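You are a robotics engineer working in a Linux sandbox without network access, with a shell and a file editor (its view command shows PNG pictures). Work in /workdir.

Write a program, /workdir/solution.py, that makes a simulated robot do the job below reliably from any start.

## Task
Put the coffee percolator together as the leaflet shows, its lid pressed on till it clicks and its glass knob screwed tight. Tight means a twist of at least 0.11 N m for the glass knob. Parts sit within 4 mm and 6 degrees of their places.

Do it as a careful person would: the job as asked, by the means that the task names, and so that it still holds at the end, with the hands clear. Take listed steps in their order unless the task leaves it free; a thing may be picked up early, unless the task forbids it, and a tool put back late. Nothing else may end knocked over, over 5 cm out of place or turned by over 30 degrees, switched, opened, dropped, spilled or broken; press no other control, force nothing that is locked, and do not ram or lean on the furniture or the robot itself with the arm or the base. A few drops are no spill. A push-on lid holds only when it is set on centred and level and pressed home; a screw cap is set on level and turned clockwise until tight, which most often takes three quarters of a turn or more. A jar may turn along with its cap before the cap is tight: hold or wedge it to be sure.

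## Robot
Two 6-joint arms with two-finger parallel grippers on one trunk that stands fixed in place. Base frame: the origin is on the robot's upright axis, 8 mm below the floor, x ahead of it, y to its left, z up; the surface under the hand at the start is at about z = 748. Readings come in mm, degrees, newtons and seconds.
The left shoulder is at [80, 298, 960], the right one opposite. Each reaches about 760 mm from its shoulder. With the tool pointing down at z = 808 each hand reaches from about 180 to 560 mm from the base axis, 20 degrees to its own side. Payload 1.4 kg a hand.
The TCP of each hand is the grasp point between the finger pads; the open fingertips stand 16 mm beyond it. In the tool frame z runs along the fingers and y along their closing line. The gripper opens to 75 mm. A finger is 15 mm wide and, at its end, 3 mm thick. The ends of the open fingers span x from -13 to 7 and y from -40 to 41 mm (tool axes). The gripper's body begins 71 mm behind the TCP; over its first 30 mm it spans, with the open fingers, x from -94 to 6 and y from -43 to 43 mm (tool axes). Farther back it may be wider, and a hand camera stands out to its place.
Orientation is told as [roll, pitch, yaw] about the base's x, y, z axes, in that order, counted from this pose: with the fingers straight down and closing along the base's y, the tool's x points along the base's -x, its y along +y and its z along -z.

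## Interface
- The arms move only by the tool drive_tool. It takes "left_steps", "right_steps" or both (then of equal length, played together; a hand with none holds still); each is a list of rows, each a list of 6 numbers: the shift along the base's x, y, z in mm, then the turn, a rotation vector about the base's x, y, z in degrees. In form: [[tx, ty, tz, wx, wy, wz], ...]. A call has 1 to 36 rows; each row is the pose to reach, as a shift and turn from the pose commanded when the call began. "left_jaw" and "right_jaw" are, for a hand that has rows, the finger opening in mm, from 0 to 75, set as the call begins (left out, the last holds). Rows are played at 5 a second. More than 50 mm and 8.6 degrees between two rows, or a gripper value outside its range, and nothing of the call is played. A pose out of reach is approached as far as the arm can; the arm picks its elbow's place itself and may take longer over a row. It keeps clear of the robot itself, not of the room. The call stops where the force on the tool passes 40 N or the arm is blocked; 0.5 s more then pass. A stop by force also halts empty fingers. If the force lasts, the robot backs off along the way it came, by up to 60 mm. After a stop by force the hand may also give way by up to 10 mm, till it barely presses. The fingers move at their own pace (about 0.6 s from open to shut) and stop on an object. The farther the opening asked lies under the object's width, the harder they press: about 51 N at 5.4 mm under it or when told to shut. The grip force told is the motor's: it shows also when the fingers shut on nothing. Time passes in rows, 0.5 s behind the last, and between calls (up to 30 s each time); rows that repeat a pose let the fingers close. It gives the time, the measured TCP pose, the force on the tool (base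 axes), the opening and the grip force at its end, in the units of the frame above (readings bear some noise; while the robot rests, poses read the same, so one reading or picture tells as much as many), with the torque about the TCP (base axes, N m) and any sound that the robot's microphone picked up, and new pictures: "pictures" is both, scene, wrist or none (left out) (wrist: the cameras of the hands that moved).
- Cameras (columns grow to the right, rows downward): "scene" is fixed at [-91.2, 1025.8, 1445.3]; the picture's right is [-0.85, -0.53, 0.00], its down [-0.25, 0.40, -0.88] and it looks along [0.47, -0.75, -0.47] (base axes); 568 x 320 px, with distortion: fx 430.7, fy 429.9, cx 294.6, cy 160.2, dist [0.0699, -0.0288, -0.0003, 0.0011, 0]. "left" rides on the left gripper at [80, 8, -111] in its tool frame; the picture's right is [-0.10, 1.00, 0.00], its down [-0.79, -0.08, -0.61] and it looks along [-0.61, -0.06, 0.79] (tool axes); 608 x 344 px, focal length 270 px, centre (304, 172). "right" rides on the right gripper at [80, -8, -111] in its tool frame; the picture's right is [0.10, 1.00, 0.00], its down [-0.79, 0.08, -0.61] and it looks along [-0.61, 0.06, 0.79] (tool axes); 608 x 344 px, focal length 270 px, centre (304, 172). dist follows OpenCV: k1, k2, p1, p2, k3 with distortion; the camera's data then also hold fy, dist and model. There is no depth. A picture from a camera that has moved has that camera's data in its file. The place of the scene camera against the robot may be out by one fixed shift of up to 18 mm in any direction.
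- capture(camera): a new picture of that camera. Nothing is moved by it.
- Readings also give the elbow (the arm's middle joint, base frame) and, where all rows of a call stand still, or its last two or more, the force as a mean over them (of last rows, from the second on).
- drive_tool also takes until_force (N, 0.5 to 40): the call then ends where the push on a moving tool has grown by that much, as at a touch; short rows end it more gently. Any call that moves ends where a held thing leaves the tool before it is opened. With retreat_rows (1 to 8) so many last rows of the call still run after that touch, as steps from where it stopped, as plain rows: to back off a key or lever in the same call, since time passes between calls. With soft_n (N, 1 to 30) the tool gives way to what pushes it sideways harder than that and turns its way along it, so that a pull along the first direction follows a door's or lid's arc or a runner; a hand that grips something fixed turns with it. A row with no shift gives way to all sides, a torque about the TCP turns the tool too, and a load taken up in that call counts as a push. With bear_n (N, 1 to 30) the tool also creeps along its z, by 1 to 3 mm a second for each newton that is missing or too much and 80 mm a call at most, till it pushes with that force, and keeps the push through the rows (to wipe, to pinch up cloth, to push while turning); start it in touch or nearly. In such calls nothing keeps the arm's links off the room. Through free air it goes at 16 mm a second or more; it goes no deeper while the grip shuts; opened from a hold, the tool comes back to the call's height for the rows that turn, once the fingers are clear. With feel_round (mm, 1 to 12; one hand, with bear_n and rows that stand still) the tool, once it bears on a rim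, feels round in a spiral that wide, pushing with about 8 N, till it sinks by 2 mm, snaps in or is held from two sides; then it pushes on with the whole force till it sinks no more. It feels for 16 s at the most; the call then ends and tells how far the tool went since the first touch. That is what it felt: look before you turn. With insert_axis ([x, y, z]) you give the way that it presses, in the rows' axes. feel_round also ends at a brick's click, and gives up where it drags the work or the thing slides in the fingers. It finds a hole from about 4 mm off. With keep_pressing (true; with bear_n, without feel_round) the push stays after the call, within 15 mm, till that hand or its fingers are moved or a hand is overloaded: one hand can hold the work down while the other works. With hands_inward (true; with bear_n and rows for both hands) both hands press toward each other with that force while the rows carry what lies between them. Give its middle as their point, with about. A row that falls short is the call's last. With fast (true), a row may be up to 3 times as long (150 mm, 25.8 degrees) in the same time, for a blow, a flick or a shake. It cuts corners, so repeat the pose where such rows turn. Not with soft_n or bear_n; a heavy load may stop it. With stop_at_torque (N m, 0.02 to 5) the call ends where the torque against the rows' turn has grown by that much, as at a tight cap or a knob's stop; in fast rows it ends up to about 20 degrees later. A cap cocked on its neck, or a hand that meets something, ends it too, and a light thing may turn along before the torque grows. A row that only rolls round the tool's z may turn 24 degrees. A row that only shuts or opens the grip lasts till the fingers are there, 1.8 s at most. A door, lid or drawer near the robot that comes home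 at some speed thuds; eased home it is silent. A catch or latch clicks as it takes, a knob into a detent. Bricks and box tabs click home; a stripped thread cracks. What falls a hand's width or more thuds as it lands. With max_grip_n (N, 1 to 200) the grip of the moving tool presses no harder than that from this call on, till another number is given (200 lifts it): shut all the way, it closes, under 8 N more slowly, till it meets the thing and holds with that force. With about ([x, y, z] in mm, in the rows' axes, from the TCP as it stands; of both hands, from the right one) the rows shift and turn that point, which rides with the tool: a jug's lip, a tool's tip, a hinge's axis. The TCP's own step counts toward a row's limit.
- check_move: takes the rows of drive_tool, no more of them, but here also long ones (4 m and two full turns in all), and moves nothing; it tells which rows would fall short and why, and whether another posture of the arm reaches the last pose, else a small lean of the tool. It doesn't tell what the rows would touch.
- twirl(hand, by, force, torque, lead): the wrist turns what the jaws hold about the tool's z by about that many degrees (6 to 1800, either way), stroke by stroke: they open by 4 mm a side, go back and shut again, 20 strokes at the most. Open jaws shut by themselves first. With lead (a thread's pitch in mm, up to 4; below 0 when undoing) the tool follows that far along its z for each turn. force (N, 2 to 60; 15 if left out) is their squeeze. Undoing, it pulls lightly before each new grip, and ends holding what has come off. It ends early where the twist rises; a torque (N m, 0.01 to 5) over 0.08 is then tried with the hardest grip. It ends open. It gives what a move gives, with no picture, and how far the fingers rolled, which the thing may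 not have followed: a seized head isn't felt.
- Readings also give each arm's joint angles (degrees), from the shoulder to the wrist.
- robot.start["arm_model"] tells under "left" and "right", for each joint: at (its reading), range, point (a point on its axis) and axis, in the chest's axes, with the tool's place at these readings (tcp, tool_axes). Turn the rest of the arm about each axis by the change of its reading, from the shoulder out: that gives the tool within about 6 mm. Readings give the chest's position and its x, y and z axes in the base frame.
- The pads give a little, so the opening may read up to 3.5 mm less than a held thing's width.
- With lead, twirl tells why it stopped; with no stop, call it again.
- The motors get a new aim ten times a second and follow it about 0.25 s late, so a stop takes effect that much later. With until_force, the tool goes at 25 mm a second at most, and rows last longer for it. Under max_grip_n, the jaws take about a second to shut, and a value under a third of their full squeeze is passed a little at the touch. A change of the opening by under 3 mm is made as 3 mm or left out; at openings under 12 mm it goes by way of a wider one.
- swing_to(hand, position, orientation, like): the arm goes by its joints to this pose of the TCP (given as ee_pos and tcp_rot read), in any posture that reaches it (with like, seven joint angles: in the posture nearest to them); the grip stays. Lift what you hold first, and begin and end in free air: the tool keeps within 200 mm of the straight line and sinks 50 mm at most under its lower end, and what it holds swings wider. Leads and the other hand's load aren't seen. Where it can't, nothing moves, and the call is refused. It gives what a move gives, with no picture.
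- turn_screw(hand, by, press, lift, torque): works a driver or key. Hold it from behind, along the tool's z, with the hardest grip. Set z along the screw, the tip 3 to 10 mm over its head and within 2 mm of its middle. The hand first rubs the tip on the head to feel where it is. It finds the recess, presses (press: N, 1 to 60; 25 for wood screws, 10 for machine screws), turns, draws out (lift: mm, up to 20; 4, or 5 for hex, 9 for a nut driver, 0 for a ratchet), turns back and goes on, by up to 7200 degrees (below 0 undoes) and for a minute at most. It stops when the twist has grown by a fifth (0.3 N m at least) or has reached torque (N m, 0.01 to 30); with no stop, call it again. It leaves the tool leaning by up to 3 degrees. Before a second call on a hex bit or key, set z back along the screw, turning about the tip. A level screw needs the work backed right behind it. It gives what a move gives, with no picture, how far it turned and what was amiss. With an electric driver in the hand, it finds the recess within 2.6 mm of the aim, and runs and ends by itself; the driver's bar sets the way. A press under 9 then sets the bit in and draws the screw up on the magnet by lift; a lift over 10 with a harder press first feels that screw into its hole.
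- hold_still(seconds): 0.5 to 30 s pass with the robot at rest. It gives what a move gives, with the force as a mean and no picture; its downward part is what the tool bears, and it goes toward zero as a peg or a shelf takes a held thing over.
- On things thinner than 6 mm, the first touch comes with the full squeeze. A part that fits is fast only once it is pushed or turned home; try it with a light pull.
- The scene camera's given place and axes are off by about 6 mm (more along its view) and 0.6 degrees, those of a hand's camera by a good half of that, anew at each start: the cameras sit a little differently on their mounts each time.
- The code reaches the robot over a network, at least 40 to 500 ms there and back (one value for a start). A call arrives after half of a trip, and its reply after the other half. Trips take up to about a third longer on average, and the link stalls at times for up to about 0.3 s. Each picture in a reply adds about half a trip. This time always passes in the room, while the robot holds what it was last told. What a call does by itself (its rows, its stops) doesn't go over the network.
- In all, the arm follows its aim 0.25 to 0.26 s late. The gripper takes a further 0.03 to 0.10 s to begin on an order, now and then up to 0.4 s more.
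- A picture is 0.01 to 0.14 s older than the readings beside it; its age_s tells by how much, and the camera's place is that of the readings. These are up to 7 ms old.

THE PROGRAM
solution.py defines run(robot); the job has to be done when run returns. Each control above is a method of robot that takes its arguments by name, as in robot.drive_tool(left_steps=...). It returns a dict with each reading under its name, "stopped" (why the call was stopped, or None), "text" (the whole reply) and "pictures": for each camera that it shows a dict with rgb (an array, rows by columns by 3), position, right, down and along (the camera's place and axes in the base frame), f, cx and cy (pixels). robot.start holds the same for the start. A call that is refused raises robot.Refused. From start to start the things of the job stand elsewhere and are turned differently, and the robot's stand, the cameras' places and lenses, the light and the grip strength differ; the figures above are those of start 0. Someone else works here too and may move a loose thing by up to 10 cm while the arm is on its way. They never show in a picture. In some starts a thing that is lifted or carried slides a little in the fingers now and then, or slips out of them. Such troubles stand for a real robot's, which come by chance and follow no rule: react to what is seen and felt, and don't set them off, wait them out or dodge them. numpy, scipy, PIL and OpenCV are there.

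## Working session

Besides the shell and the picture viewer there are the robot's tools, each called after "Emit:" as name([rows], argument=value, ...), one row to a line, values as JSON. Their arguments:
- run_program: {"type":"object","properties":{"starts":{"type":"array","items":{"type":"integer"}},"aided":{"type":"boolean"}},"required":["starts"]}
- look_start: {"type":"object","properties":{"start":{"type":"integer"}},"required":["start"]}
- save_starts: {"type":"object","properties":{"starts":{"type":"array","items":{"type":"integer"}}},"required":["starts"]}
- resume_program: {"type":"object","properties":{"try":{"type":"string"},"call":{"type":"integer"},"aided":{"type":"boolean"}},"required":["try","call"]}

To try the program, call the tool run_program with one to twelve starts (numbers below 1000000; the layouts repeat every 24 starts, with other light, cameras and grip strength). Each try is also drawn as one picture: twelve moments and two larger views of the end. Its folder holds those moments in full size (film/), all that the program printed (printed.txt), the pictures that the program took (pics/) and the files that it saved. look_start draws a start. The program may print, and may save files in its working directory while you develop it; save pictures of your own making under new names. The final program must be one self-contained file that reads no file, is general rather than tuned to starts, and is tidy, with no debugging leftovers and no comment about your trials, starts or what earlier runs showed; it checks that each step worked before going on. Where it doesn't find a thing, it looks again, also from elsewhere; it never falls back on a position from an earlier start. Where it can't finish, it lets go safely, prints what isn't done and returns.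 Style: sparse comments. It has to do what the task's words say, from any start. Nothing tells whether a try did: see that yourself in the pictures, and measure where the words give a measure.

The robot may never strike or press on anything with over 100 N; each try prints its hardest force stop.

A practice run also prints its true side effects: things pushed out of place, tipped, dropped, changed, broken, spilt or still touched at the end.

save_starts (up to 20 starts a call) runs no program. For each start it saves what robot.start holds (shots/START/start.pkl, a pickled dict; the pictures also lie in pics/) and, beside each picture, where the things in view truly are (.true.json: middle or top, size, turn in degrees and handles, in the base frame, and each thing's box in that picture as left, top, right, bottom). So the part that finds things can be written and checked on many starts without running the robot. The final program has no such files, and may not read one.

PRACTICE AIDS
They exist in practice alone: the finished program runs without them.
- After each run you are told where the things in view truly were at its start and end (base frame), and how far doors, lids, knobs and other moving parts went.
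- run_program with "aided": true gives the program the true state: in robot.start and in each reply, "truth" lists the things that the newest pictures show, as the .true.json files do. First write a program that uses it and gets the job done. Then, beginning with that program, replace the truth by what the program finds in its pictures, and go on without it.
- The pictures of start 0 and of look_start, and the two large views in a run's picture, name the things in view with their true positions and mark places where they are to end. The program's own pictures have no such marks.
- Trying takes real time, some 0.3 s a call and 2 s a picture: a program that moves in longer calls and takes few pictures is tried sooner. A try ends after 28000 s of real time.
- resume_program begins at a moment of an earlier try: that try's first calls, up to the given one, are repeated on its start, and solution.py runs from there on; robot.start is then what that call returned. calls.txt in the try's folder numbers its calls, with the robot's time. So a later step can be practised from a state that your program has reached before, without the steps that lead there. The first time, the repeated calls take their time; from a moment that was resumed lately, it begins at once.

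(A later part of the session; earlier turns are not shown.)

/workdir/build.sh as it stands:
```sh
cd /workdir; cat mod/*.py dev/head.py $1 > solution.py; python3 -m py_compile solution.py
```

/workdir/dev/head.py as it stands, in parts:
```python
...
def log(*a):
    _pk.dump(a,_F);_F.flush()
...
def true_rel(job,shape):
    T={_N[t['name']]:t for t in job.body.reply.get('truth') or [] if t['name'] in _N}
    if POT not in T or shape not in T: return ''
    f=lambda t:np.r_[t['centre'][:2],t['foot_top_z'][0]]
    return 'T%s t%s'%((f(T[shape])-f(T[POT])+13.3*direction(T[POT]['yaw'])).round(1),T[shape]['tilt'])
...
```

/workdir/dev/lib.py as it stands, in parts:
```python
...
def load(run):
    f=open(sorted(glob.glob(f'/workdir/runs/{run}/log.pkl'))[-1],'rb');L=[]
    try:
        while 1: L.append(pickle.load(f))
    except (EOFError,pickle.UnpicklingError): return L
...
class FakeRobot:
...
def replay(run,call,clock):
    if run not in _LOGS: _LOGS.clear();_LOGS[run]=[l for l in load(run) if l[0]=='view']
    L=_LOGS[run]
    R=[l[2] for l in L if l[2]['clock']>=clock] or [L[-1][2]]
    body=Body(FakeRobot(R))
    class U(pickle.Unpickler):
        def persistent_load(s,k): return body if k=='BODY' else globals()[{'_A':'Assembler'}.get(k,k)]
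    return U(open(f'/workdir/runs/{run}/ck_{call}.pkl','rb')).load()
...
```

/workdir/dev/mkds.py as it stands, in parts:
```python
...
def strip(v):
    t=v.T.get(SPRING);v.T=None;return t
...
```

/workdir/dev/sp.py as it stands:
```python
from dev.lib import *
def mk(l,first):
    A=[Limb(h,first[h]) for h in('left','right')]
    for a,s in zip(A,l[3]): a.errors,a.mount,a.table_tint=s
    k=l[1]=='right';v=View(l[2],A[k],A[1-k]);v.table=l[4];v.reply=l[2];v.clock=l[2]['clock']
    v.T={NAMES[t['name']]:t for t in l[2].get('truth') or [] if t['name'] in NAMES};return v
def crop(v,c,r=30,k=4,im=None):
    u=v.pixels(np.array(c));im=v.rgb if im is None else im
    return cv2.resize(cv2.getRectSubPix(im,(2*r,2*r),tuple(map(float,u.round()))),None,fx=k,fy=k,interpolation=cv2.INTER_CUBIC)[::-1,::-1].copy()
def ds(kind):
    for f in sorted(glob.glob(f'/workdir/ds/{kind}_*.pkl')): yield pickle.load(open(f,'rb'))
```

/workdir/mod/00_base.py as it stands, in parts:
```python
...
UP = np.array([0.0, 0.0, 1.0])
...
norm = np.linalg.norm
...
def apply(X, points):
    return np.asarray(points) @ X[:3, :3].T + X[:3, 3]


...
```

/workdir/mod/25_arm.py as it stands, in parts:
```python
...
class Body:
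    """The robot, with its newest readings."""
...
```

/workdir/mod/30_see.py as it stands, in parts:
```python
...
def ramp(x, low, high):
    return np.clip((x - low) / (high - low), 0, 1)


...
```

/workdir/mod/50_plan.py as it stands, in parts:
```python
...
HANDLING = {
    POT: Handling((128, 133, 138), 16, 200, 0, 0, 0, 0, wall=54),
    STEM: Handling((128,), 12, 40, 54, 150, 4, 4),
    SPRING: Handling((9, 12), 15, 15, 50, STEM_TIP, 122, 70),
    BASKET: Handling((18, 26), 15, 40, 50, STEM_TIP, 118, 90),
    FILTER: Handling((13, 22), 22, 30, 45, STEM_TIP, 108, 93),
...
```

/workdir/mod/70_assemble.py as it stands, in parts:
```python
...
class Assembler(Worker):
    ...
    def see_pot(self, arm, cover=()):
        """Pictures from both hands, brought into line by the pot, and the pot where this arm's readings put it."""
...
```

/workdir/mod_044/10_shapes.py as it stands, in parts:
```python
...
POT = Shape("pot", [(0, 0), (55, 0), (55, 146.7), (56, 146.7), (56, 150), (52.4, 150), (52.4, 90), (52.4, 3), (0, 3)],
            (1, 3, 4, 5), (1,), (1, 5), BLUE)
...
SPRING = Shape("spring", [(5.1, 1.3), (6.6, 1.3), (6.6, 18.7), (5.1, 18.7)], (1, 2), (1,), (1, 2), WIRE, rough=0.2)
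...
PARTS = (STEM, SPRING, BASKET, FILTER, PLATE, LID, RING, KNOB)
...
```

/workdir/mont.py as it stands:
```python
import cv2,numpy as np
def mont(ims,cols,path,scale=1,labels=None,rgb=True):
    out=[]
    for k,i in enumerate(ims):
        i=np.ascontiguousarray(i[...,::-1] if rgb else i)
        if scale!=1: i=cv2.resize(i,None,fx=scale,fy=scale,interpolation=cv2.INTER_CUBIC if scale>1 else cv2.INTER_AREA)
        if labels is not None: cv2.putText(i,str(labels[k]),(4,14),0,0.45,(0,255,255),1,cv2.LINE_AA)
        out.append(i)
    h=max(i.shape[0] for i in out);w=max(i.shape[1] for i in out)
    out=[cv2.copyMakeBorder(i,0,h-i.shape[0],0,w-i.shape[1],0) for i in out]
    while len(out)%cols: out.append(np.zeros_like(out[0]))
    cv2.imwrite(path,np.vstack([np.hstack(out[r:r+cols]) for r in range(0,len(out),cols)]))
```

```bash
cd /workdir; for d in runs/048*; do echo $d; grep -h "SETBACK\|DROP stem\|Trace\|inspect\|== ck" $d/log.txt | cut -c1-170; grep "find stem\|find spring" $d/log.txt | tail -2; done
```

```text
runs/048_start0
#4DROP stem 91.14 [648.27 265.12 746.56] ([708.0, 243.0, 811.0], [737.0, 885.0], 'yaw', -114.0, 'tilt', 66)
SETBACK stopped in row 6 (right hand): the held thing left the tool; the commanded pose is now the measured one
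== ck 149 dropped 254.6
#25#26 inspect [0.92 0.68 0.49 0.36 0.41 0.5  0.64] ([440.0, 354.0, 758.0], [748.0, 768.0], 'yaw', 27.0, 'tilt', 0)
== ck 179 surveyed 319.6
  find stem 0.05 [383.11 -67.57 747.17] 0.16
  find spring 0.55 [437.09 353.28 747.15] 0.66
runs/048_start1
#3DROP stem 187.51 [465.05  57.25 745.52] ([461.0, 49.0, 824.0], [746.0, 903.0], 'yaw', 140.0, 'tilt', 0)
== ck 158 dropped 241.9
#29#30 inspect [1.25 0.89 0.75 0.84 0.93 1.08 1.06] ([370.0, 141.0, 756.0], [746.0, 766.0], 'yaw', 149.0, 'tilt', 0)
== ck 188 surveyed 302.0
  find stem 0.71 [460.74  48.71 745.23] 0.81
  find spring 0.59 [368.91 140.93 745.34] 0.75
runs/048_start10
#4DROP stem 88.09 [668.91  35.28 743.66] ([746.0, -44.0, 762.0], [701.0, 824.0], 'yaw', -168.0, 'tilt', 101)
== ck 149 dropped 211.6
#28#29 inspect [1.22 0.98 0.87 0.71 0.52 0.68 0.93] ([402.0, 133.0, 754.0], [744.0, 764.0], 'yaw', -168.0, 'tilt', 0)
== ck 179 surveyed 267.2
  find stem 0.06 [850.57 231.74 744.08] 0.27
  find spring 0.62 [401.39 131.71 744.13] 0.77
runs/048_start11
#3DROP stem 104.08 [403.56 -84.84 735.39] ([301.0, -166.0, 745.0], [678.0, 812.0], 'yaw', 158.0, 'tilt', 107)
== ck 158 dropped 279.2
#28#29 inspect [0.34 0.18 0.14 0.14 0.1  0.11 0.26] ([676.0, 80.0, 746.0], [736.0, 756.0], 'yaw', 68.0, 'tilt', 0)
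== ck 188 surveyed 349.2
  find stem 0.07 [ 580.57 -273.16  734.75] 0.24
  find spring 0.45 [676.54  79.73 734.71] 0.73
runs/048_start2
#4DROP stem 167.03 [651.39 196.33 741.65] ([539.0, 220.0, 823.0], [745.0, 902.0], 'yaw', -20.0, 'tilt', 0)
SETBACK the plate is not where it was
== ck 137 dropped 237.6
#24#25 inspect [1.07 0.82 0.75 0.6  0.41 0.55 0.75] ([379.0, -173.0, 755.0], [745.0, 765.0], 'yaw', -76.0, 'tilt', 0)
== ck 167 surveyed 302.5
  find stem 0.56 [547.18 215.6  741.81] 0.76
  find spring 0.66 [ 379.21 -173.45  741.93] 0.7
runs/048_start5
#3DROP stem 83.68 [701.47  97.84 742.29] ([713.0, -82.0, 761.0], [703.0, 820.0], 'yaw', 66.0, 'tilt', 101)
SETBACK the seal ring is not where it was
== ck 133 dropped 200.4
#24#25 inspect [1.16 0.73 0.55 0.61 0.75 0.87 0.92] ([412.0, 131.0, 753.0], [743.0, 763.0], 'yaw', -103.0, 'tilt', 0)
== ck 163 surveyed 260.1
  find stem 0.06 [831.72 -90.99 742.09] 0.25
  find spring 0.63 [410.79 132.46 742.16] 0.73
runs/048_start7
#3DROP stem 188.45 [627.99 296.57 745.38] ([581.0, 150.0, 764.0], [705.0, 823.0], 'yaw', 133.0, 'tilt', 101)
SETBACK stopped in row 7 (left hand): the held thing left the tool; the commanded pose is now the measured one
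== ck 151 dropped 224.8
#26#27 inspect [1.18 0.64 0.71 0.9  0.67 0.75 0.93] ([347.0, 106.0, 756.0], [746.0, 766.0], 'yaw', -129.0, 'tilt', 0)
== ck 182 surveyed 287.0
  find stem 0.05 [790.2  287.36 745.72] 0.25
  find spring 0.57 [346.62 105.08 745.73] 0.74
runs/048_start8
#4DROP stem 166.57 [649.65 307.33 735.75] ([548.0, 305.0, 813.0], [735.0, 892.0], 'yaw', 146.0, 'tilt', 0)
== ck 145 dropped 231.1
#26#27 inspect [0.4  0.98 0.94 0.79 0.51 0.38 0.7 ] ([419.0, 143.0, 742.0], [732.0, 751.0], 'yaw', -79.0, 'tilt', 90)
== ck 175 surveyed 292.3
  find stem 0.52 [552.77 301.72 736.02] 0.81
  find spring 0.15 [415.56 138.32 735.91] 0.46
```

```bash
cd /workdir; sh build.sh; cat > dev/res.py <<'E'
import sys,glob,re
from dev.lib import load,NAMES,POT,PARTS,HANDLING,np,true_rel
for d in sorted(glob.glob('/workdir/runs/%s_*'%sys.argv[1])):
    t=open(d+'/log.txt').read()
    print(d.split('_')[-1],[l[8:60] for l in t.split('\n') if l.startswith('SETBACK')],t.strip().split('\n')[-1][-24:],'TRACE'*('Traceback' in t))
E
```

```text
(no output)
```

Emit:
run_program(starts=[276,277,278,279,280,281,282,283,284,285,286,249], aided=true)

```text
start 276: the program ran to its end; ended at 721 s after 455 calls; force stops 0; side effects: none; picture: runs/049_start276/film.png
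truly, at the start (base frame, mm): percolator pot middle [521.0, -94.0, 809.0], turned -94.0 degrees; pump stem middle [650.0, -156.0, 813.0], turned -143.0 degrees; stem spring middle [382.0, -129.0, 744.0], turned 154.0 degrees; coffee basket middle [570.0, 77.0, 754.0], turned 173.0 degrees; mesh filter middle [392.0, 159.0, 751.0], turned -141.0 degrees; spreader plate middle [574.0, -345.0, 741.0], turned 140.0 degrees; seal ring middle [384.0, -10.0, 738.0], turned 90.0 degrees; percolator lid middle [406.0, -370.0, 753.0], turned -99.0 degrees; glass knob middle [374.0, -194.0, 750.0], turned -71.0 degrees; rubber grommet middle [378.0, -607.0, 741.0], turned -96.0 degrees; rubber grommet middle [373.0, -659.0, 741.0], turned -96.0 degrees; large burner cap middle [464.0, -605.0, 738.0], turned -96.0 degrees; burner thumb nut middle [367.0, -716.0, 740.0], turned -96.0 degrees; large flame ring middle [450.0, -693.0, 739.0], turned -96.0 degrees; cover thumb nut middle [449.0, 309.0, 740.0], turned -96.0 degrees; large burner head middle [441.0, -781.0, 745.0], turned -96.0 degrees
truly, at the end (base frame, mm): percolator pot middle [481.0, -46.0, 809.0], turned -101.0 degrees; seal ring middle [483.0, -33.0, 900.0], turned 25.0 degrees; percolator lid middle [484.0, -33.0, 895.0], turned -59.0 degrees; glass knob middle [484.0, -33.0, 920.0], turned -71.0 degrees; rubber grommet middle [378.0, -607.0, 741.0], turned -96.0 degrees; large burner cap middle [464.0, -605.0, 738.0], turned -96.0 degrees; rubber grommet middle [373.0, -659.0, 741.0], turned -96.0 degrees; panel cover middle [618.0, 236.0, 766.0], turned -6.0 degrees; fuse panel middle [636.0, 455.0, 785.0], turned -96.0 degrees
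Setback: the pot is not where it was
The percolator is assembled.

start 277: the program ran to its end; ended at 801 s after 525 calls; force stops 0; side effects: none; picture: runs/049_start277/film.png
truly, at the start (base frame, mm): percolator pot middle [548.0, 11.0, 814.0], turned -33.0 degrees; pump stem middle [580.0, 185.0, 818.0], turned 112.0 degrees; stem spring middle [281.0, 76.0, 749.0], turned 53.0 degrees; coffee basket middle [423.0, 222.0, 759.0], turned 94.0 degrees; mesh filter middle [275.0, 324.0, 756.0], turned 172.0 degrees; spreader plate middle [559.0, -160.0, 746.0], turned 15.0 degrees; seal ring middle [285.0, -35.0, 743.0], turned -144.0 degrees; percolator lid middle [385.0, -191.0, 758.0], turned -3.0 degrees; glass knob middle [390.0, 25.0, 755.0], turned -43.0 degrees; cover thumb nut middle [335.0, 438.0, 745.0], turned -91.0 degrees; panel cover middle [509.0, 379.0, 771.0], turned -1.0 degrees; cover thumb nut middle [337.0, 513.0, 745.0], turned -91.0 degrees
truly, at the end (base frame, mm): percolator pot middle [484.0, -44.0, 814.0], turned -93.0 degrees; seal ring middle [484.0, -31.0, 905.0], turned 163.0 degrees; percolator lid middle [484.0, -31.0, 900.0], turned -2.0 degrees; glass knob middle [484.0, -31.0, 925.0], turned -72.0 degrees; cover thumb nut middle [335.0, 438.0, 745.0], turned -91.0 degrees; rubber grommet middle [337.0, -481.0, 746.0], turned -91.0 degrees; rubber grommet middle [335.0, -533.0, 746.0], turned -91.0 degrees; large burner cap middle [422.0, -472.0, 743.0], turned -91.0 degrees; panel cover middle [509.0, 379.0, 771.0], turned -1.0 degrees; burner thumb nut middle [334.0, -590.0, 745.0], turned -91.0 degrees; large flame ring middle [415.0, -561.0, 744.0], turned -91.0 degrees; drip bowl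 middle [547.0, -470.0, 745.0], turned -91.0 degrees; large burner head middle [412.0, -649.0, 750.0], turned -91.0 degrees; fuse panel middle [509.0, 599.0, 790.0], turned -91.0 degrees; pan support middle [543.0, -619.0, 771.0], turned -91.0 degrees
Setback: the spring is not where it was
The percolator is assembled.

start 278: the program ran to its end; ended at 875 s after 552 calls; force stops 0; side effects: none; picture: runs/049_start278/film.png
truly, at the start (base frame, mm): percolator pot middle [555.0, -109.0, 810.0], turned -146.0 degrees; pump stem middle [532.0, 179.0, 813.0], turned -129.0 degrees; stem spring middle [350.0, -12.0, 745.0], turned 154.0 degrees; coffee basket middle [450.0, 51.0, 755.0], turned -86.0 degrees; mesh filter middle [332.0, 196.0, 752.0], turned -97.0 degrees; spreader plate middle [573.0, -290.0, 742.0], turned -167.0 degrees; seal ring middle [324.0, -105.0, 739.0], turned 87.0 degrees; percolator lid middle [341.0, -239.0, 754.0], turned 60.0 degrees; glass knob middle [309.0, 95.0, 751.0], turned 173.0 degrees; cover thumb nut middle [338.0, 357.0, 741.0], turned -88.0 degrees; panel cover middle [515.0, 308.0, 766.0], turned 2.0 degrees; cover thumb nut middle [335.0, 432.0, 741.0], turned -88.0 degrees
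truly, at the end (base frame, mm): percolator pot middle [422.0, -97.0, 810.0], turned -149.0 degrees; seal ring middle [434.0, -91.0, 901.0], turned 32.0 degrees; percolator lid middle [433.0, -91.0, 896.0], turned 58.0 degrees; glass knob middle [433.0, -91.0, 921.0], turned 118.0 degrees; panel cover middle [515.0, 308.0, 766.0], turned 2.0 degrees; rubber grommet middle [396.0, -560.0, 741.0], turned -88.0 degrees; fuse panel middle [502.0, 528.0, 786.0], turned -88.0 degrees; large burner cap middle [481.0, -546.0, 739.0], turned -88.0 degrees; rubber grommet middle [398.0, -612.0, 741.0], turned -88.0 degrees; burner thumb nut middle [400.0, -669.0, 741.0], turned -88.0 degrees; large flame ring middle [479.0, -635.0, 739.0], turned -88.0 degrees
Setback: stopped in row 6 (right hand): the held thing left the tool; the commanded pose is now the measured one
The percolator is assembled.

start 279: the program ran to its end; ended at 885 s after 549 calls; force stops 0; side effects: none; picture: runs/049_start279/film.png
truly, at the start (base frame, mm): percolator pot middle [555.0, -18.0, 808.0], turned -138.0 degrees; pump stem middle [606.0, 227.0, 812.0], turned -50.0 degrees; stem spring middle [299.0, 60.0, 743.0], turned 116.0 degrees; coffee basket middle [489.0, 154.0, 753.0], turned 110.0 degrees; mesh filter middle [338.0, 233.0, 750.0], turned -57.0 degrees; spreader plate middle [608.0, -197.0, 740.0], turned 171.0 degrees; seal ring middle [389.0, 12.0, 737.0], turned 178.0 degrees; percolator lid middle [431.0, -219.0, 752.0], turned 80.0 degrees; glass knob middle [350.0, -111.0, 749.0], turned -86.0 degrees; rubber grommet middle [416.0, -491.0, 740.0], turned -86.0 degrees; rubber grommet middle [419.0, -543.0, 740.0], turned -86.0 degrees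; burner thumb nut middle [423.0, -600.0, 739.0], turned -86.0 degrees; large burner cap middle [500.0, -474.0, 737.0], turned -86.0 degrees; large flame ring middle [501.0, -563.0, 738.0], turned -86.0 degrees; cover thumb nut middle [328.0, 424.0, 739.0], turned -86.0 degrees; panel cover middle [506.0, 381.0, 765.0], turned 4.0 degrees
truly, at the end (base frame, mm): percolator pot middle [474.0, -39.0, 808.0], turned -125.0 degrees; seal ring middle [480.0, -28.0, 899.0], turned 149.0 degrees; percolator lid middle [481.0, -28.0, 894.0], turned 89.0 degrees; glass knob middle [481.0, -28.0, 919.0], turned -119.0 degrees; panel cover middle [506.0, 381.0, 765.0], turned 4.0 degrees; rubber grommet middle [416.0, -491.0, 740.0], turned -86.0 degrees; rubber grommet middle [419.0, -543.0, 740.0], turned -86.0 degrees; large burner cap middle [500.0, -474.0, 737.0], turned -86.0 degrees; burner thumb nut middle [423.0, -600.0, 739.0], turned -86.0 degrees; large flame ring middle [501.0, -563.0, 738.0], turned -86.0 degrees
The percolator is assembled.

start 280: the program ran to its end; ended at 1099 s after 608 calls; force stops 0; side effects: none; picture: runs/049_start280/film.png
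truly, at the start (base frame, mm): percolator pot middle [624.0, 51.0, 811.0], turned 176.0 degrees; pump stem middle [618.0, 275.0, 815.0], turned -109.0 degrees; stem spring middle [389.0, 126.0, 746.0], turned 143.0 degrees; coffee basket middle [502.0, 200.0, 756.0], turned -180.0 degrees; mesh filter middle [373.0, 220.0, 753.0], turned -37.0 degrees; spreader plate middle [734.0, -159.0, 743.0], turned 110.0 degrees; seal ring middle [417.0, -110.0, 740.0], turned -29.0 degrees; percolator lid middle [544.0, -117.0, 755.0], turned -84.0 degrees; glass knob middle [438.0, 66.0, 752.0], turned -18.0 degrees; rubber grommet middle [502.0, -453.0, 743.0], turned -84.0 degrees; rubber grommet middle [507.0, -505.0, 743.0], turned -84.0 degrees; burner thumb nut middle [513.0, -562.0, 742.0], turned -84.0 degrees; large burner cap middle [585.0, -434.0, 740.0], turned -84.0 degrees; cover thumb nut middle [383.0, 458.0, 742.0], turned -84.0 degrees; large flame ring middle [590.0, -523.0, 741.0], turned -84.0 degrees; large burner head middle [599.0, -610.0, 747.0], turned -84.0 degrees
truly, at the end (base frame, mm): percolator pot middle [494.0, 31.0, 811.0], turned -174.0 degrees; seal ring middle [508.0, 33.0, 902.0], turned -3.0 degrees; percolator lid middle [507.0, 32.0, 897.0], turned -92.0 degrees; glass knob middle [507.0, 32.0, 922.0], turned -50.0 degrees; cover thumb nut middle [383.0, 458.0, 742.0], turned -84.0 degrees; rubber grommet middle [502.0, -453.0, 743.0], turned -84.0 degrees; panel cover middle [563.0, 421.0, 768.0], turned 6.0 degrees; rubber grommet middle [507.0, -505.0, 743.0], turned -84.0 degrees; burner thumb nut middle [513.0, -562.0, 742.0], turned -84.0 degrees; large burner cap middle [585.0, -434.0, 740.0], turned -84.0 degrees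; large flame ring middle [590.0, -523.0, 741.0], turned -84.0 degrees
Setback: the pot is not where it was
Setback: the knob is not where it was
The percolator is assembled.

start 281: the program ran to its end; ended at 936 s after 488 calls; force stops 0; side effects: none; picture: runs/049_start281/film.png
truly, at the start (base frame, mm): percolator pot middle [521.0, -120.0, 810.0], turned -5.0 degrees; pump stem middle [691.0, -115.0, 814.0], turned 159.0 degrees; stem spring middle [501.0, -275.0, 745.0], turned -12.0 degrees; coffee basket middle [664.0, 63.0, 755.0], turned -52.0 degrees; mesh filter middle [464.0, 145.0, 752.0], turned 157.0 degrees; spreader plate middle [680.0, -276.0, 742.0], turned 174.0 degrees; seal ring middle [364.0, -104.0, 739.0], turned 95.0 degrees; percolator lid middle [398.0, -269.0, 754.0], turned 1.0 degrees; glass knob middle [542.0, -222.0, 751.0], turned 117.0 degrees; rubber grommet middle [396.0, -559.0, 742.0], turned -95.0 degrees; large burner cap middle [481.0, -555.0, 739.0], turned -95.0 degrees; rubber grommet middle [391.0, -611.0, 742.0], turned -95.0 degrees
truly, at the end (base frame, mm): percolator pot middle [490.0, -16.0, 810.0], turned 6.0 degrees; seal ring middle [477.0, -17.0, 901.0], turned 69.0 degrees; percolator lid middle [478.0, -17.0, 896.0], turned 10.0 degrees; glass knob middle [478.0, -17.0, 921.0], turned 122.0 degrees; cover thumb nut middle [452.0, 433.0, 741.0], turned -95.0 degrees; rubber grommet middle [396.0, -559.0, 742.0], turned -95.0 degrees; rubber grommet middle [391.0, -611.0, 742.0], turned -95.0 degrees; large burner cap middle [481.0, -555.0, 739.0], turned -95.0 degrees; panel cover middle [616.0, 289.0, 767.0], turned -5.0 degrees; burner thumb nut middle [387.0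, -668.0, 741.0], turned -95.0 degrees; spares holder middle [474.0, 632.0, 744.0], turned -95.0 degrees; large flame ring middle [469.0, -643.0, 740.0], turned -95.0 degrees
Setback: the pot is not where it was
The percolator is assembled.

start 282: the program ran to its end; ended at 903 s after 520 calls; force stops 0; side effects: none; picture: runs/049_start282/film.png
truly, at the start (base frame, mm): percolator pot middle [432.0, 31.0, 814.0], turned -73.0 degrees; pump stem middle [627.0, -61.0, 818.0], turned -131.0 degrees; stem spring middle [465.0, 177.0, 749.0], turned 170.0 degrees; coffee basket middle [676.0, 119.0, 759.0], turned -134.0 degrees; mesh filter middle [556.0, 184.0, 756.0], turned -126.0 degrees; spreader plate middle [513.0, -250.0, 746.0], turned 110.0 degrees; seal ring middle [598.0, -163.0, 743.0], turned -64.0 degrees; percolator lid middle [363.0, -173.0, 758.0], turned -121.0 degrees; glass knob middle [314.0, -67.0, 755.0], turned -125.0 degrees; pan support middle [240.0, -595.0, 771.0], turned -129.0 degrees; large burner cap middle [232.0, -405.0, 743.0], turned -129.0 degrees; drip bowl middle [333.0, -479.0, 745.0], turned -129.0 degrees; large flame ring middle [172.0, -471.0, 744.0], turned -129.0 degrees; rubber grommet middle [159.0, -360.0, 746.0], turned -129.0 degrees; rubber grommet middle [126.0, -401.0, 746.0], turned -129.0 degrees; large burner head middle [118.0, -540.0, 750.0], turned -129.0 degrees
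truly, at the end (base frame, mm): percolator pot middle [425.0, 31.0, 814.0], turned -80.0 degrees; seal ring middle [423.0, 44.0, 905.0], turned -36.0 degrees; percolator lid middle [422.0, 44.0, 900.0], turned -102.0 degrees; glass knob middle [422.0, 44.0, 925.0], turned -151.0 degrees; large burner cap middle [232.0, -405.0, 743.0], turned -129.0 degrees; rubber grommet middle [159.0, -360.0, 746.0], turned -129.0 degrees; drip bowl middle [333.0, -479.0, 745.0], turned -129.0 degrees; rubber grommet middle [126.0, -401.0, 746.0], turned -129.0 degrees; large flame ring middle [172.0, -471.0, 744.0], turned -129.0 degrees; pan support middle [240.0, -595.0, 771.0], turned -129.0 degrees; large burner head middle [118.0, -540.0, 750.0], turned -129.0 degrees
Setback: the lid is not where it was
Setback: stopped in row 4 (right hand): the held thing left the tool; the commanded pose is now the measured one
The percolator is assembled.

start 283: the program ran to its end; ended at 737 s after 482 calls; force stops 0; side effects: none; picture: runs/049_start283/film.png
truly, at the start (base frame, mm): percolator pot middle [587.0, -112.0, 817.0], turned 180.0 degrees; pump stem middle [677.0, 120.0, 820.0], turned 8.0 degrees; stem spring middle [420.0, -110.0, 752.0], turned 2.0 degrees; coffee basket middle [560.0, 24.0, 762.0], turned -91.0 degrees; mesh filter middle [418.0, 164.0, 758.0], turned -100.0 degrees; spreader plate middle [656.0, -300.0, 749.0], turned 130.0 degrees; seal ring middle [355.0, -274.0, 746.0], turned 36.0 degrees; percolator lid middle [467.0, -273.0, 761.0], turned 163.0 degrees; glass knob middle [417.0, -38.0, 757.0], turned 105.0 degrees; cover thumb nut middle [456.0, 429.0, 748.0], turned -96.0 degrees; cover thumb nut middle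 [448.0, 354.0, 748.0], turned -96.0 degrees; spares holder middle [483.0, 627.0, 751.0], turned -96.0 degrees; rubber grommet middle [375.0, -562.0, 748.0], turned -96.0 degrees; panel cover middle [617.0, 281.0, 773.0], turned -6.0 degrees; fuse panel middle [635.0, 500.0, 793.0], turned -96.0 degrees; large burner cap middle [461.0, -560.0, 746.0], turned -96.0 degrees
truly, at the end (base frame, mm): percolator pot middle [435.0, 50.0, 817.0], turned -157.0 degrees; spreader plate middle [445.0, 54.0, 879.0], turned 169.0 degrees; seal ring middle [447.0, 56.0, 908.0], turned 113.0 degrees; percolator lid middle [447.0, 55.0, 903.0], turned -163.0 degrees; glass knob middle [447.0, 55.0, 927.0], turned 67.0 degrees; cover thumb nut middle [448.0, 354.0, 748.0], turned -96.0 degrees; cover thumb nut middle [456.0, 429.0, 748.0], turned -96.0 degrees; rubber grommet middle [375.0, -562.0, 748.0], turned -96.0 degrees; rubber grommet middle [369.0, -614.0, 748.0], turned -96.0 degrees; large burner cap middle [461.0, -560.0, 746.0], turned -96.0 degrees; panel cover middle [617.0, 281.0, 773.0], turned -6.0 degrees; burner thumb nut middle [363.0, -670.0, 748.0], turned -96.0 degrees; large flame ring middle [446.0, -648.0, 746.0], turned -96.0 degrees; spares holder middle [483.0, 627.0, 751.0], turned -96.0 degrees
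The percolator is assembled.

start 284: the program ran to its end; ended at 625 s after 371 calls; force stops 0; side effects: none; picture: runs/049_start284/film.png
truly, at the start (base frame, mm): percolator pot middle [691.0, -93.0, 816.0], turned -14.0 degrees; pump stem middle [715.0, 56.0, 819.0], turned 97.0 degrees; stem spring middle [501.0, -142.0, 751.0], turned 174.0 degrees; coffee basket middle [558.0, 67.0, 761.0], turned 137.0 degrees; mesh filter middle [435.0, 67.0, 758.0], turned -2.0 degrees; spreader plate middle [694.0, -269.0, 748.0], turned 15.0 degrees; seal ring middle [402.0, -152.0, 745.0], turned -66.0 degrees; percolator lid middle [492.0, -340.0, 760.0], turned -135.0 degrees; glass knob middle [561.0, -215.0, 757.0], turned 161.0 degrees; cover thumb nut middle [476.0, 414.0, 747.0], turned -91.0 degrees; cover thumb nut middle [474.0, 339.0, 747.0], turned -91.0 degrees; spares holder middle [485.0, 614.0, 750.0], turned -91.0 degrees; fuse panel middle [648.0, 501.0, 792.0], turned -91.0 degrees
truly, at the end (base frame, mm): percolator pot middle [518.0, -50.0, 816.0], turned 14.0 degrees; pump stem middle [504.0, -53.0, 823.0], turned 81.0 degrees; coffee basket middle [504.0, -53.0, 831.0], turned 119.0 degrees; mesh filter middle [435.0, 67.0, 758.0], turned -2.0 degrees; spreader plate middle [694.0, -269.0, 748.0], turned 15.0 degrees; seal ring middle [402.0, -152.0, 745.0], turned -66.0 degrees; percolator lid middle [492.0, -340.0, 760.0], turned -135.0 degrees; glass knob middle [561.0, -215.0, 757.0], turned 161.0 degrees; rubber grommet middle [481.0, -580.0, 747.0], turned -91.0 degrees; rubber grommet middle [480.0, -632.0, 747.0], turned -91.0 degrees; panel cover middle [648.0, 281.0, 772.0], turned -1.0 degrees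; large burner cap middle [566.0, -570.0, 745.0], turned -91.0 degrees
Setback: the basket is not to be seen in its place
Setback: the basket is not to be seen in its place
Setback: the basket is not to be seen in its place
Setback: the basket is not to be seen in its place
Setback: the basket is not to be seen in its place
Not fitted: basket, filter, plate, lid, seal ring, knob

start 285: the program ran to its end; ended at 780 s after 473 calls; force stops 0; side effects: none; picture: runs/049_start285/film.png
truly, at the start (base frame, mm): percolator pot middle [535.0, -40.0, 809.0], turned -89.0 degrees; pump stem middle [656.0, 151.0, 813.0], turned -46.0 degrees; stem spring middle [692.0, 9.0, 744.0], turned 110.0 degrees; coffee basket middle [538.0, 188.0, 755.0], turned 77.0 degrees; mesh filter middle [380.0, 181.0, 751.0], turned 164.0 degrees; spreader plate middle [582.0, -230.0, 741.0], turned 2.0 degrees; seal ring middle [698.0, -120.0, 738.0], turned -27.0 degrees; percolator lid middle [419.0, -253.0, 753.0], turned 165.0 degrees; glass knob middle [392.0, -102.0, 750.0], turned -79.0 degrees; cover thumb nut middle [433.0, 382.0, 740.0], turned -93.0 degrees; panel cover middle [605.0, 319.0, 766.0], turned -3.0 degrees; cover thumb nut middle [436.0, 457.0, 740.0], turned -93.0 degrees
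truly, at the end (base frame, mm): percolator pot middle [429.0, 19.0, 809.0], turned -48.0 degrees; seal ring middle [420.0, 28.0, 901.0], turned 9.0 degrees; percolator lid middle [420.0, 28.0, 896.0], turned -165.0 degrees; glass knob middle [420.0, 28.0, 920.0], turned -51.0 degrees; cover thumb nut middle [433.0, 382.0, 740.0], turned -93.0 degrees; cover thumb nut middle [436.0, 457.0, 740.0], turned -93.0 degrees; rubber grommet middle [416.0, -537.0, 741.0], turned -93.0 degrees; rubber grommet middle [414.0, -589.0, 741.0], turned -93.0 degrees; large burner cap middle [501.0, -530.0, 738.0], turned -93.0 degrees; panel cover middle [605.0, 319.0, 766.0], turned -3.0 degrees; burner thumb nut middle [411.0, -646.0, 740.0], turned -93.0 degrees; large flame ring middle [492.0, -619.0, 739.0], turned -93.0 degrees; spares holder middle [450.0, 656.0, 744.0], turned -93.0 degrees
The percolator is assembled.

start 286: the program ran to its end; ended at 662 s after 442 calls; force stops 0; side effects: none; picture: runs/049_start286/film.png
truly, at the start (base frame, mm): percolator pot middle [539.0, 24.0, 823.0], turned -99.0 degrees; pump stem middle [627.0, 335.0, 827.0], turned -96.0 degrees; stem spring middle [452.0, 193.0, 758.0], turned -17.0 degrees; coffee basket middle [491.0, 292.0, 768.0], turned -120.0 degrees; mesh filter middle [353.0, 323.0, 765.0], turned -152.0 degrees; spreader plate middle [544.0, -148.0, 755.0], turned 87.0 degrees; seal ring middle [538.0, 186.0, 752.0], turned 177.0 degrees; percolator lid middle [364.0, -94.0, 767.0], turned 9.0 degrees; glass knob middle [390.0, 68.0, 764.0], turned 27.0 degrees; cover thumb nut middle [362.0, 492.0, 754.0], turned -86.0 degrees; panel cover middle [541.0, 451.0, 780.0], turned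 4.0 degrees; cover thumb nut middle [356.0, 567.0, 754.0], turned -86.0 degrees
truly, at the end (base frame, mm): percolator pot middle [488.0, -3.0, 823.0], turned -100.0 degrees; seal ring middle [490.0, 9.0, 914.0], turned 159.0 degrees; percolator lid middle [490.0, 10.0, 909.0], turned 8.0 degrees; glass knob middle [490.0, 10.0, 934.0], turned 19.0 degrees; rubber grommet middle [457.0, -422.0, 755.0], turned -86.0 degrees; rubber grommet middle [461.0, -474.0, 755.0], turned -86.0 degrees; panel cover middle [541.0, 451.0, 780.0], turned 4.0 degrees; burner thumb nut middle [465.0, -530.0, 754.0], turned -86.0 degrees; large burner cap middle [541.0, -404.0, 752.0], turned -86.0 degrees; large flame ring middle [543.0, -493.0, 753.0], turned -86.0 degrees; large burner head middle [550.0, -581.0, 759.0], turned -86.0 degrees
The percolator is assembled.

start 249: the program ran to its end; ended at 691 s after 456 calls; force stops 0; side effects: none; picture: runs/049_start249/film.png
truly, at the start (base frame, mm): percolator pot middle [510.0, 354.0, 810.0], turned -111.0 degrees; pump stem middle [302.0, 414.0, 813.0], turned 25.0 degrees; stem spring middle [526.0, 534.0, 745.0], turned 138.0 degrees; coffee basket middle [344.0, 156.0, 755.0], turned -61.0 degrees; mesh filter middle [223.0, 319.0, 751.0], turned -42.0 degrees; spreader plate middle [643.0, 252.0, 742.0], turned 129.0 degrees; seal ring middle [356.0, 286.0, 739.0], turned 46.0 degrees; percolator lid middle [543.0, 33.0, 754.0], turned -149.0 degrees; glass knob middle [420.0, 93.0, 750.0], turned -63.0 degrees; panel cover middle [245.0, 578.0, 766.0], turned 43.0 degrees; cover thumb nut middle [79.0, 499.0, 741.0], turned -47.0 degrees; rubber grommet middle [726.0, -154.0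, 741.0], turned -47.0 degrees; rubber grommet middle [761.0, -192.0, 741.0], turned -47.0 degrees; burner thumb nut middle [800.0, -234.0, 741.0], turned -47.0 degrees
truly, at the end (base frame, mm): percolator pot middle [478.0, 202.0, 810.0], turned 173.0 degrees; spreader plate middle [490.0, 202.0, 871.0], turned 138.0 degrees; seal ring middle [490.0, 200.0, 901.0], turned 52.0 degrees; percolator lid middle [491.0, 201.0, 896.0], turned 164.0 degrees; glass knob middle [491.0, 201.0, 920.0], turned -69.0 degrees; panel cover middle [245.0, 578.0, 766.0], turned 43.0 degrees; cover thumb nut middle [79.0, 499.0, 741.0], turned -47.0 degrees
Setback: the lid is not where it was
The percolator is assembled.
```

```bash
cd /workdir; cp -r mod mod_049; ./L 049_start284 | sed -n '/spring/,/basket/p' | head -50
```

```text
== ck 93 spring 177.8
spring right cost 21.45 pitch 49.5 h 12 t 177.8
#13 pick [(.8,50)] [0.1 0.55 2.92] [16.38 41.6 -32.32]
#14 pick [(.75,68)] [0.07 0.44 1.82] [-0.98 -0.88 -0.82]
 grip 13.2 15.3
== ck 104 over pot 201.2
#15#16 held spri [-3.6 0.2 180.1] t0.7 [(.83,283 .8,40 .78,405 .5,22)] T[-6.1 -1.8 182. ] t1 T[-1.1 1.2 4. ] t1
#17#18 held spri [1.6 3.4 169.2] t1.1 [(.79,351 .79,40 .76,406 .72,24)] T[-2.1 0.2 172. ] t1 T[-1.1 1.2 4. ] t1
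#19#20 held spri [1.6 3.5 172.7] t1.4 [(.8,365 .6,37 .74,406 .7,23)] T[-4.1 0.2 172. ] t1 T[-1.1 1.2 4. ] t1
#21#22 held spri [-5.2 -1.9 165.6] t1.7 [(.79,377 .52,45 .75,401 .75,21)] T[-5.1 -1.8 169. ] t1 T[-1.1 1.2 4. ] t1
#23#24 held spri [4. 3.7 172. ] t1.6 [(.79,348 .71,39 .76,406 .68,22)] T[-0.1 1.2 172. ] t1 T[-1.1 1.2 4. ] t1
#25#26 held spri [2.1 2.8 168.9] t0.2 [(.78,391 .66,39 .76,406 .76,24)] T[-3.1 -0.8 169. ] t0 T[-1.1 1.2 4. ] t1
#27#28 held spri [0.8 2.3 161.2] t0.6 [(.79,380 .8,39 .76,393 .55,18)] T[-3.1 0.2 161. ] t2 T[-0.1 2.2 4. ] t2
#29#30 held spri [2.1 3.2 168.7] t1.8 [(.78,384 .78,39 .76,406 .76,22)] T[-2.1 0.2 169. ] t3 T[-1.1 1.2 4. ] t0
#31#32 held spri [0.3 1.9 167.4] t1.0 [(.79,392 .82,39 .77,406 .56,21)] T[-3.1 -0.8 168. ] t2 T[-1.1 1.2 4. ] t0
#33#34 held spri [4.5 4.3 162.9] t1.0 [(.8,391 .67,34 .75,393 .66,17)] T[0.9 2.2 161. ] t4 T[1.9 2.2 4. ] t2
#35#36 held spri [8.1 6.7 168.7] t1.0 [(.78,374 .8,37 .76,406 .4,25)] T[0.9 2.2 168. ] t4 T[-1.1 1.2 4. ] t0
#37#38 held spri [2.4 4.1 169.2] t0.6 [(.79,392 .65,37 .76,405 .67,24)] T[-4.1 -0.8 169. ] t3 T[-1.1 1.2 4. ] t0
#39#40 held spri [2.8 3.6 168.9] t0.8 [(.77,393 .77,36 .77,405 .62,24)] T[-4.1 -0.8 169. ] t3 T[-1.1 1.2 4. ] t0
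#41#42 held spri [3.8 4.2 161.9] t1.3 [(.79,382 .66,35 .75,393 .69,22)] T[-3.1 0.2 161. ] t4 T[0.9 1.2 4. ] t1
#43#44 held spri [5.9 5.4 169.1] t2.1 [(.78,391 .7,35 .77,406 .51,25)] T[-2.1 0.2 168. ] t5 T[-1.1 1.2 4. ] t0
#45#46 held spri [-1.6 0.7 168. ] t0.3 [(.79,398 .67,35 .78,406 .55,25)] T[-10.1 -4.8 167. ] t6 T[-1.1 1.2 4. ] t0
#47#48 held spri [-3.2 -0.5 148.5] t0.8 [(.81,379 .77,37 .76,383 .64,27)] T[-12.1 -5.8 149. ] t4 T[-1.1 1.2 4. ] t0
 ! 184 heard: thud
== ck 184 settle 276.8
#49#50 seat stem [0.3 2.1 4.4] t0.0 [(.69,62 .77,30)] T[-1.1 1.2 4. ] t0 
 grip 6.4 52.0
#51#52 seat stem [0. 0.3 4.2] t0.1 [(.72,62 .8,30)] T[-0.1 -0.8 4. ] t0 
== ck 211 basket 319.7
END [stem,spring] 624.8 371
```

```bash
cd /workdir; cat dev/sh.py; cat > dev/zz.py <<'E'
import sys,glob,cv2,numpy as np;sys.path.insert(0,'/workdir')
from mont import mont
d='/workdir/runs/'+sys.argv[1]
F=[]
for a in sys.argv[2].split(','):
    b=a.split('-');F+=[f for i in range(int(b[0]),int(b[-1])+1) for f in glob.glob(d+'/my/%03d_*.jpg'%i)]
C={'r':eval(sys.argv[3]),'l':eval(sys.argv[4])};r=int(sys.argv[5])
ims=[]
for f in F:
    x,y=C[f[-5]];ims.append(cv2.resize(cv2.imread(f)[y-r:y+r,x-r:x+r],(300,300),interpolation=cv2.INTER_CUBIC))
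mont(ims,min(4,len(ims)),'/workdir/pics/m.png',1,[f.split('/')[-1][:-4] for f in F],False)
E
python3 dev/zz.py 049_start284 17-18,21-22,27-28,35-36,45-48 608,400 608,350 80
```

```text
import sys,glob,cv2;sys.path.insert(0,'/workdir')
from mont import mont
d=sorted(glob.glob('/workdir/runs/'+sys.argv[1]))[-1]
ids=[]
for a in sys.argv[2].split(','):
    b=a.split('-');ids+=range(int(b[0]),int(b[-1])+1)
F=[f for i in ids for f in glob.glob(d+'/my/%03d_*'%i)]
mode=sys.argv[3] if len(sys.argv)>3 else 'c'
ims=[cv2.imread(f) for f in F];lab=[f.split('/')[-1][:-4] for f in F]
if mode=='f': mont(ims,2,'/workdir/pics/m.png',.5,lab,False)
elif mode=='z': mont([i[208:,348:868] for i in ims],min(3,len(ims)),'/workdir/pics/m.png',1,lab,False)
else: mont([i[168:,348:868] for i in ims],min(5,len(ims)),'/workdir/pics/m.png',.6,lab,False)
```

View /workdir/pics/m.png

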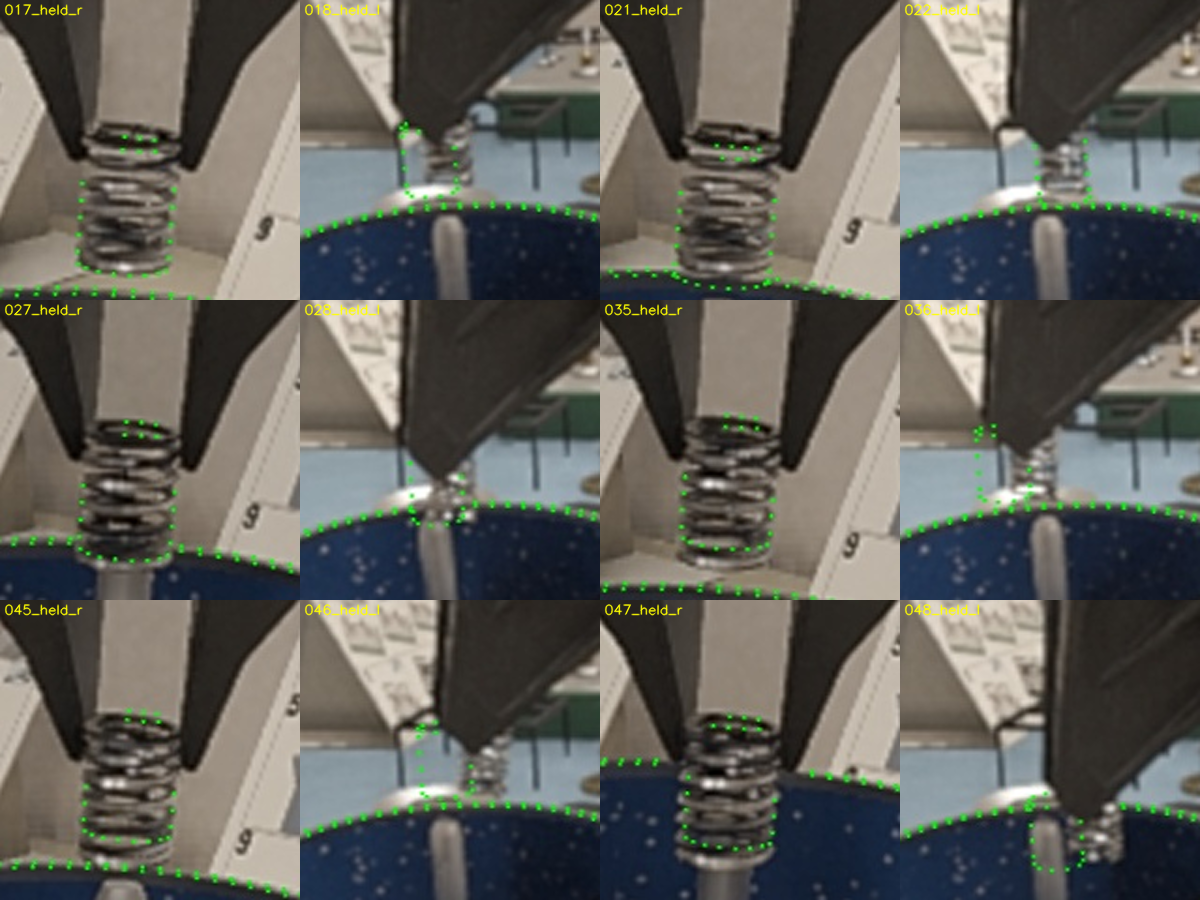

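```bash
cd /workdir; cat > dev/mkds2.py <<'E'
from dev.lib import *
import dev.lib as DL
for d in sorted(glob.glob('/workdir/runs/0*')):
    run=d.split('/')[-1]
    if int(run[:3])<35 or not os.path.exists(d+'/log.txt') or os.path.exists(f'/workdir/ds/seq_{run}.pkl'): continue
    C=cks(run);txt=open(d+'/log.txt').read()
    for c,n in zip(C,C[1:]+[(0,'',1e9)]):
        seg=txt.split('== ck %d '%c[0])[1].split('== ck')[0]
        if c[1]=='over pot' and 'held spri' in seg:
            try: j=replay(run,c[0],c[2])
            except Exception as e: print(run,'ERR',e);break
            k=seg.count('held spri');R=j.body.robot.replies[:2*k]
            if not R[0].get('truth'): break
            pickle.dump((run,c[0],R),open(f'/workdir/ds/seq_{run}.pkl','wb'));print(run,k);break
E
python3 -m dev.mkds2 | tr '\n' ' '
cat >> dev/sp.py <<'E'
def seqs(pat='*'):
    import dev.lib as DL
    for f in sorted(glob.glob(f'/workdir/ds/seq_{pat}.pkl')):
        run,call,R=pickle.load(open(f,'rb'))
        body=Body(FakeRobot(R))
        class U(pickle.Unpickler):
            def persistent_load(s,k): return body if k=='BODY' else getattr(DL,{'_A':'Assembler'}.get(k,k))
        yield run,U(open(f'/workdir/runs/{run}/ck_{call}.pkl','rb')).load(),R
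E
cat > dev/a.py <<'E'
from dev.sp import *
ims=[];lab=[]
for run,j,R in seqs():
    if len(R)<4: continue
    arm=j.hold.arm
    (v0,w0),p0=j.see_pot(arm);t0=true_rel(R[1],SPRING)
    (v1,w1),p1=j.see_pot(arm);t1=true_rel(R[3],SPRING)
    if t1 is None or t0 is None: continue
    c=apply(p1.X,t1[0]+5*UP)
    d=norm(cv2.GaussianBlur(np.log(w1.rgb+15.)-np.log(w0.rgb+15.),(0,0),.6),axis=2)/3**.5
    print(run,t0[0][2],t1[0][2],np.median(d).round(3),np.median(np.log(w1.rgb+15.)-np.log(w0.rgb+15.)).round(3),norm(w1.X[:3,3]-c).round(),j.hold.height)
    im=np.dstack([(ramp(d,.0,.25)*255).astype('u1')]*3)
    ims.append(np.hstack([crop(w1,c,20,3),crop(w1,c,20,3,im)]));lab.append(run[:3]+'_'+run[9:])
mont([i[...,::-1].copy() for i in ims],5,'/workdir/pics/m.png',1,lab,False)
E
python3 -m dev.a
```

```text
035_start16 4 035_start20 4 035_start22 4 035_start3 5 035_start4 4 035_start59 40 035_start61 5 035_start69 3 038_start10 46 038_start11 6 038_start12 5 038_start14 4 038_start3 4 038_start69 6 039_start4 4 040_start12 5 040_start17 3 040_start18 6 040_start19 4 040_start23 3 040_start59 4 040_start6 3 040_start7 7 046_start241 4 046_start243 4 046_start249 3 046_start253 7 046_start254 9 046_start255 5 046_start260 3 046_start261 7 046_start417 4 049_start249 5 049_start276 4 049_start277 4 049_start278 3 049_start279 7 049_start280 5 049_start281 4 049_start282 6 049_start283 3 049_start284 17 049_start285 5 049_start286 4 035_start16 190.0 166.0 0.13 -0.13 314.0 9
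035_start20 185.0 167.0 0.133 0.133 316.0 9
035_start22 190.0 164.0 0.012 -0.006 315.0 9
035_start3 184.0 167.0 0.056 -0.055 268.0 9
035_start4 192.0 167.0 0.092 0.091 314.0 9
035_start59 191.0 178.0 0.021 0.02 314.0 9
035_start61 190.0 170.0 0.023 -0.017 317.0 9
035_start69 195.0 172.0 0.079 -0.079 315.0 9
038_start10 194.0 171.0 0.024 0.023 357.0 9
038_start11 187.0 169.0 0.016 0.012 275.0 9
038_start12 192.0 169.0 0.018 0.011 315.0 9
038_start14 191.0 171.0 0.062 0.062 313.0 9
038_start3 181.0 168.0 0.014 0.0 273.0 9
038_start69 191.0 168.0 0.056 0.055 316.0 9
039_start4 190.0 167.0 0.052 0.051 316.0 9
040_start12 191.0 166.0 0.014 0.0 317.0 9
040_start17 189.0 171.0 0.024 0.02 314.0 9
040_start18 190.0 169.0 0.1 0.098 316.0 9
040_start19 183.0 170.0 0.04 -0.039 316.0 9
040_start23 184.0 171.0 0.036 0.036 311.0 9
040_start59 187.0 170.0 0.033 -0.033 310.0 9
040_start6 191.0 168.0 0.014 0.012 319.0 9
040_start7 189.0 169.0 0.057 0.056 316.0 9
046_start241 188.0 170.0 0.069 0.065 352.0 9
046_start243 185.0 167.0 0.032 -0.027 314.0 9
046_start249 187.0 168.0 0.033 0.028 313.0 9
046_start253 189.0 171.0 0.042 0.04 318.0 9
046_start254 190.0 171.0 0.068 0.067 311.0 9
046_start255 188.0 171.0 0.078 0.078 273.0 9
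046_start260 184.0 168.0 0.05 -0.047 271.0 12
046_start261 191.0 175.0 0.017 0.015 310.0 9
046_start417 189.0 168.0 0.019 0.018 367.0 9
049_start249 183.0 169.0 0.06 0.058 314.0 9
049_start276 190.0 167.0 0.051 0.049 314.0 9
049_start277 188.0 169.0 0.023 0.014 315.0 9
049_start278 187.0 170.0 0.008 0.0 314.0 9
049_start279 191.0 168.0 0.025 0.02 271.0 9
049_start280 188.0 170.0 0.038 -0.037 314.0 9
049_start281 186.0 169.0 0.013 0.007 315.0 9
049_start282 187.0 170.0 0.04 -0.039 311.0 9
049_start283 191.0 167.0 0.064 -0.064 317.0 9
049_start284 182.0 172.0 0.1 -0.1 267.0 12
049_start285 191.0 169.0 0.135 0.134 314.0 9
049_start286 194.0 168.0 0.023 0.007 312.0 9
```

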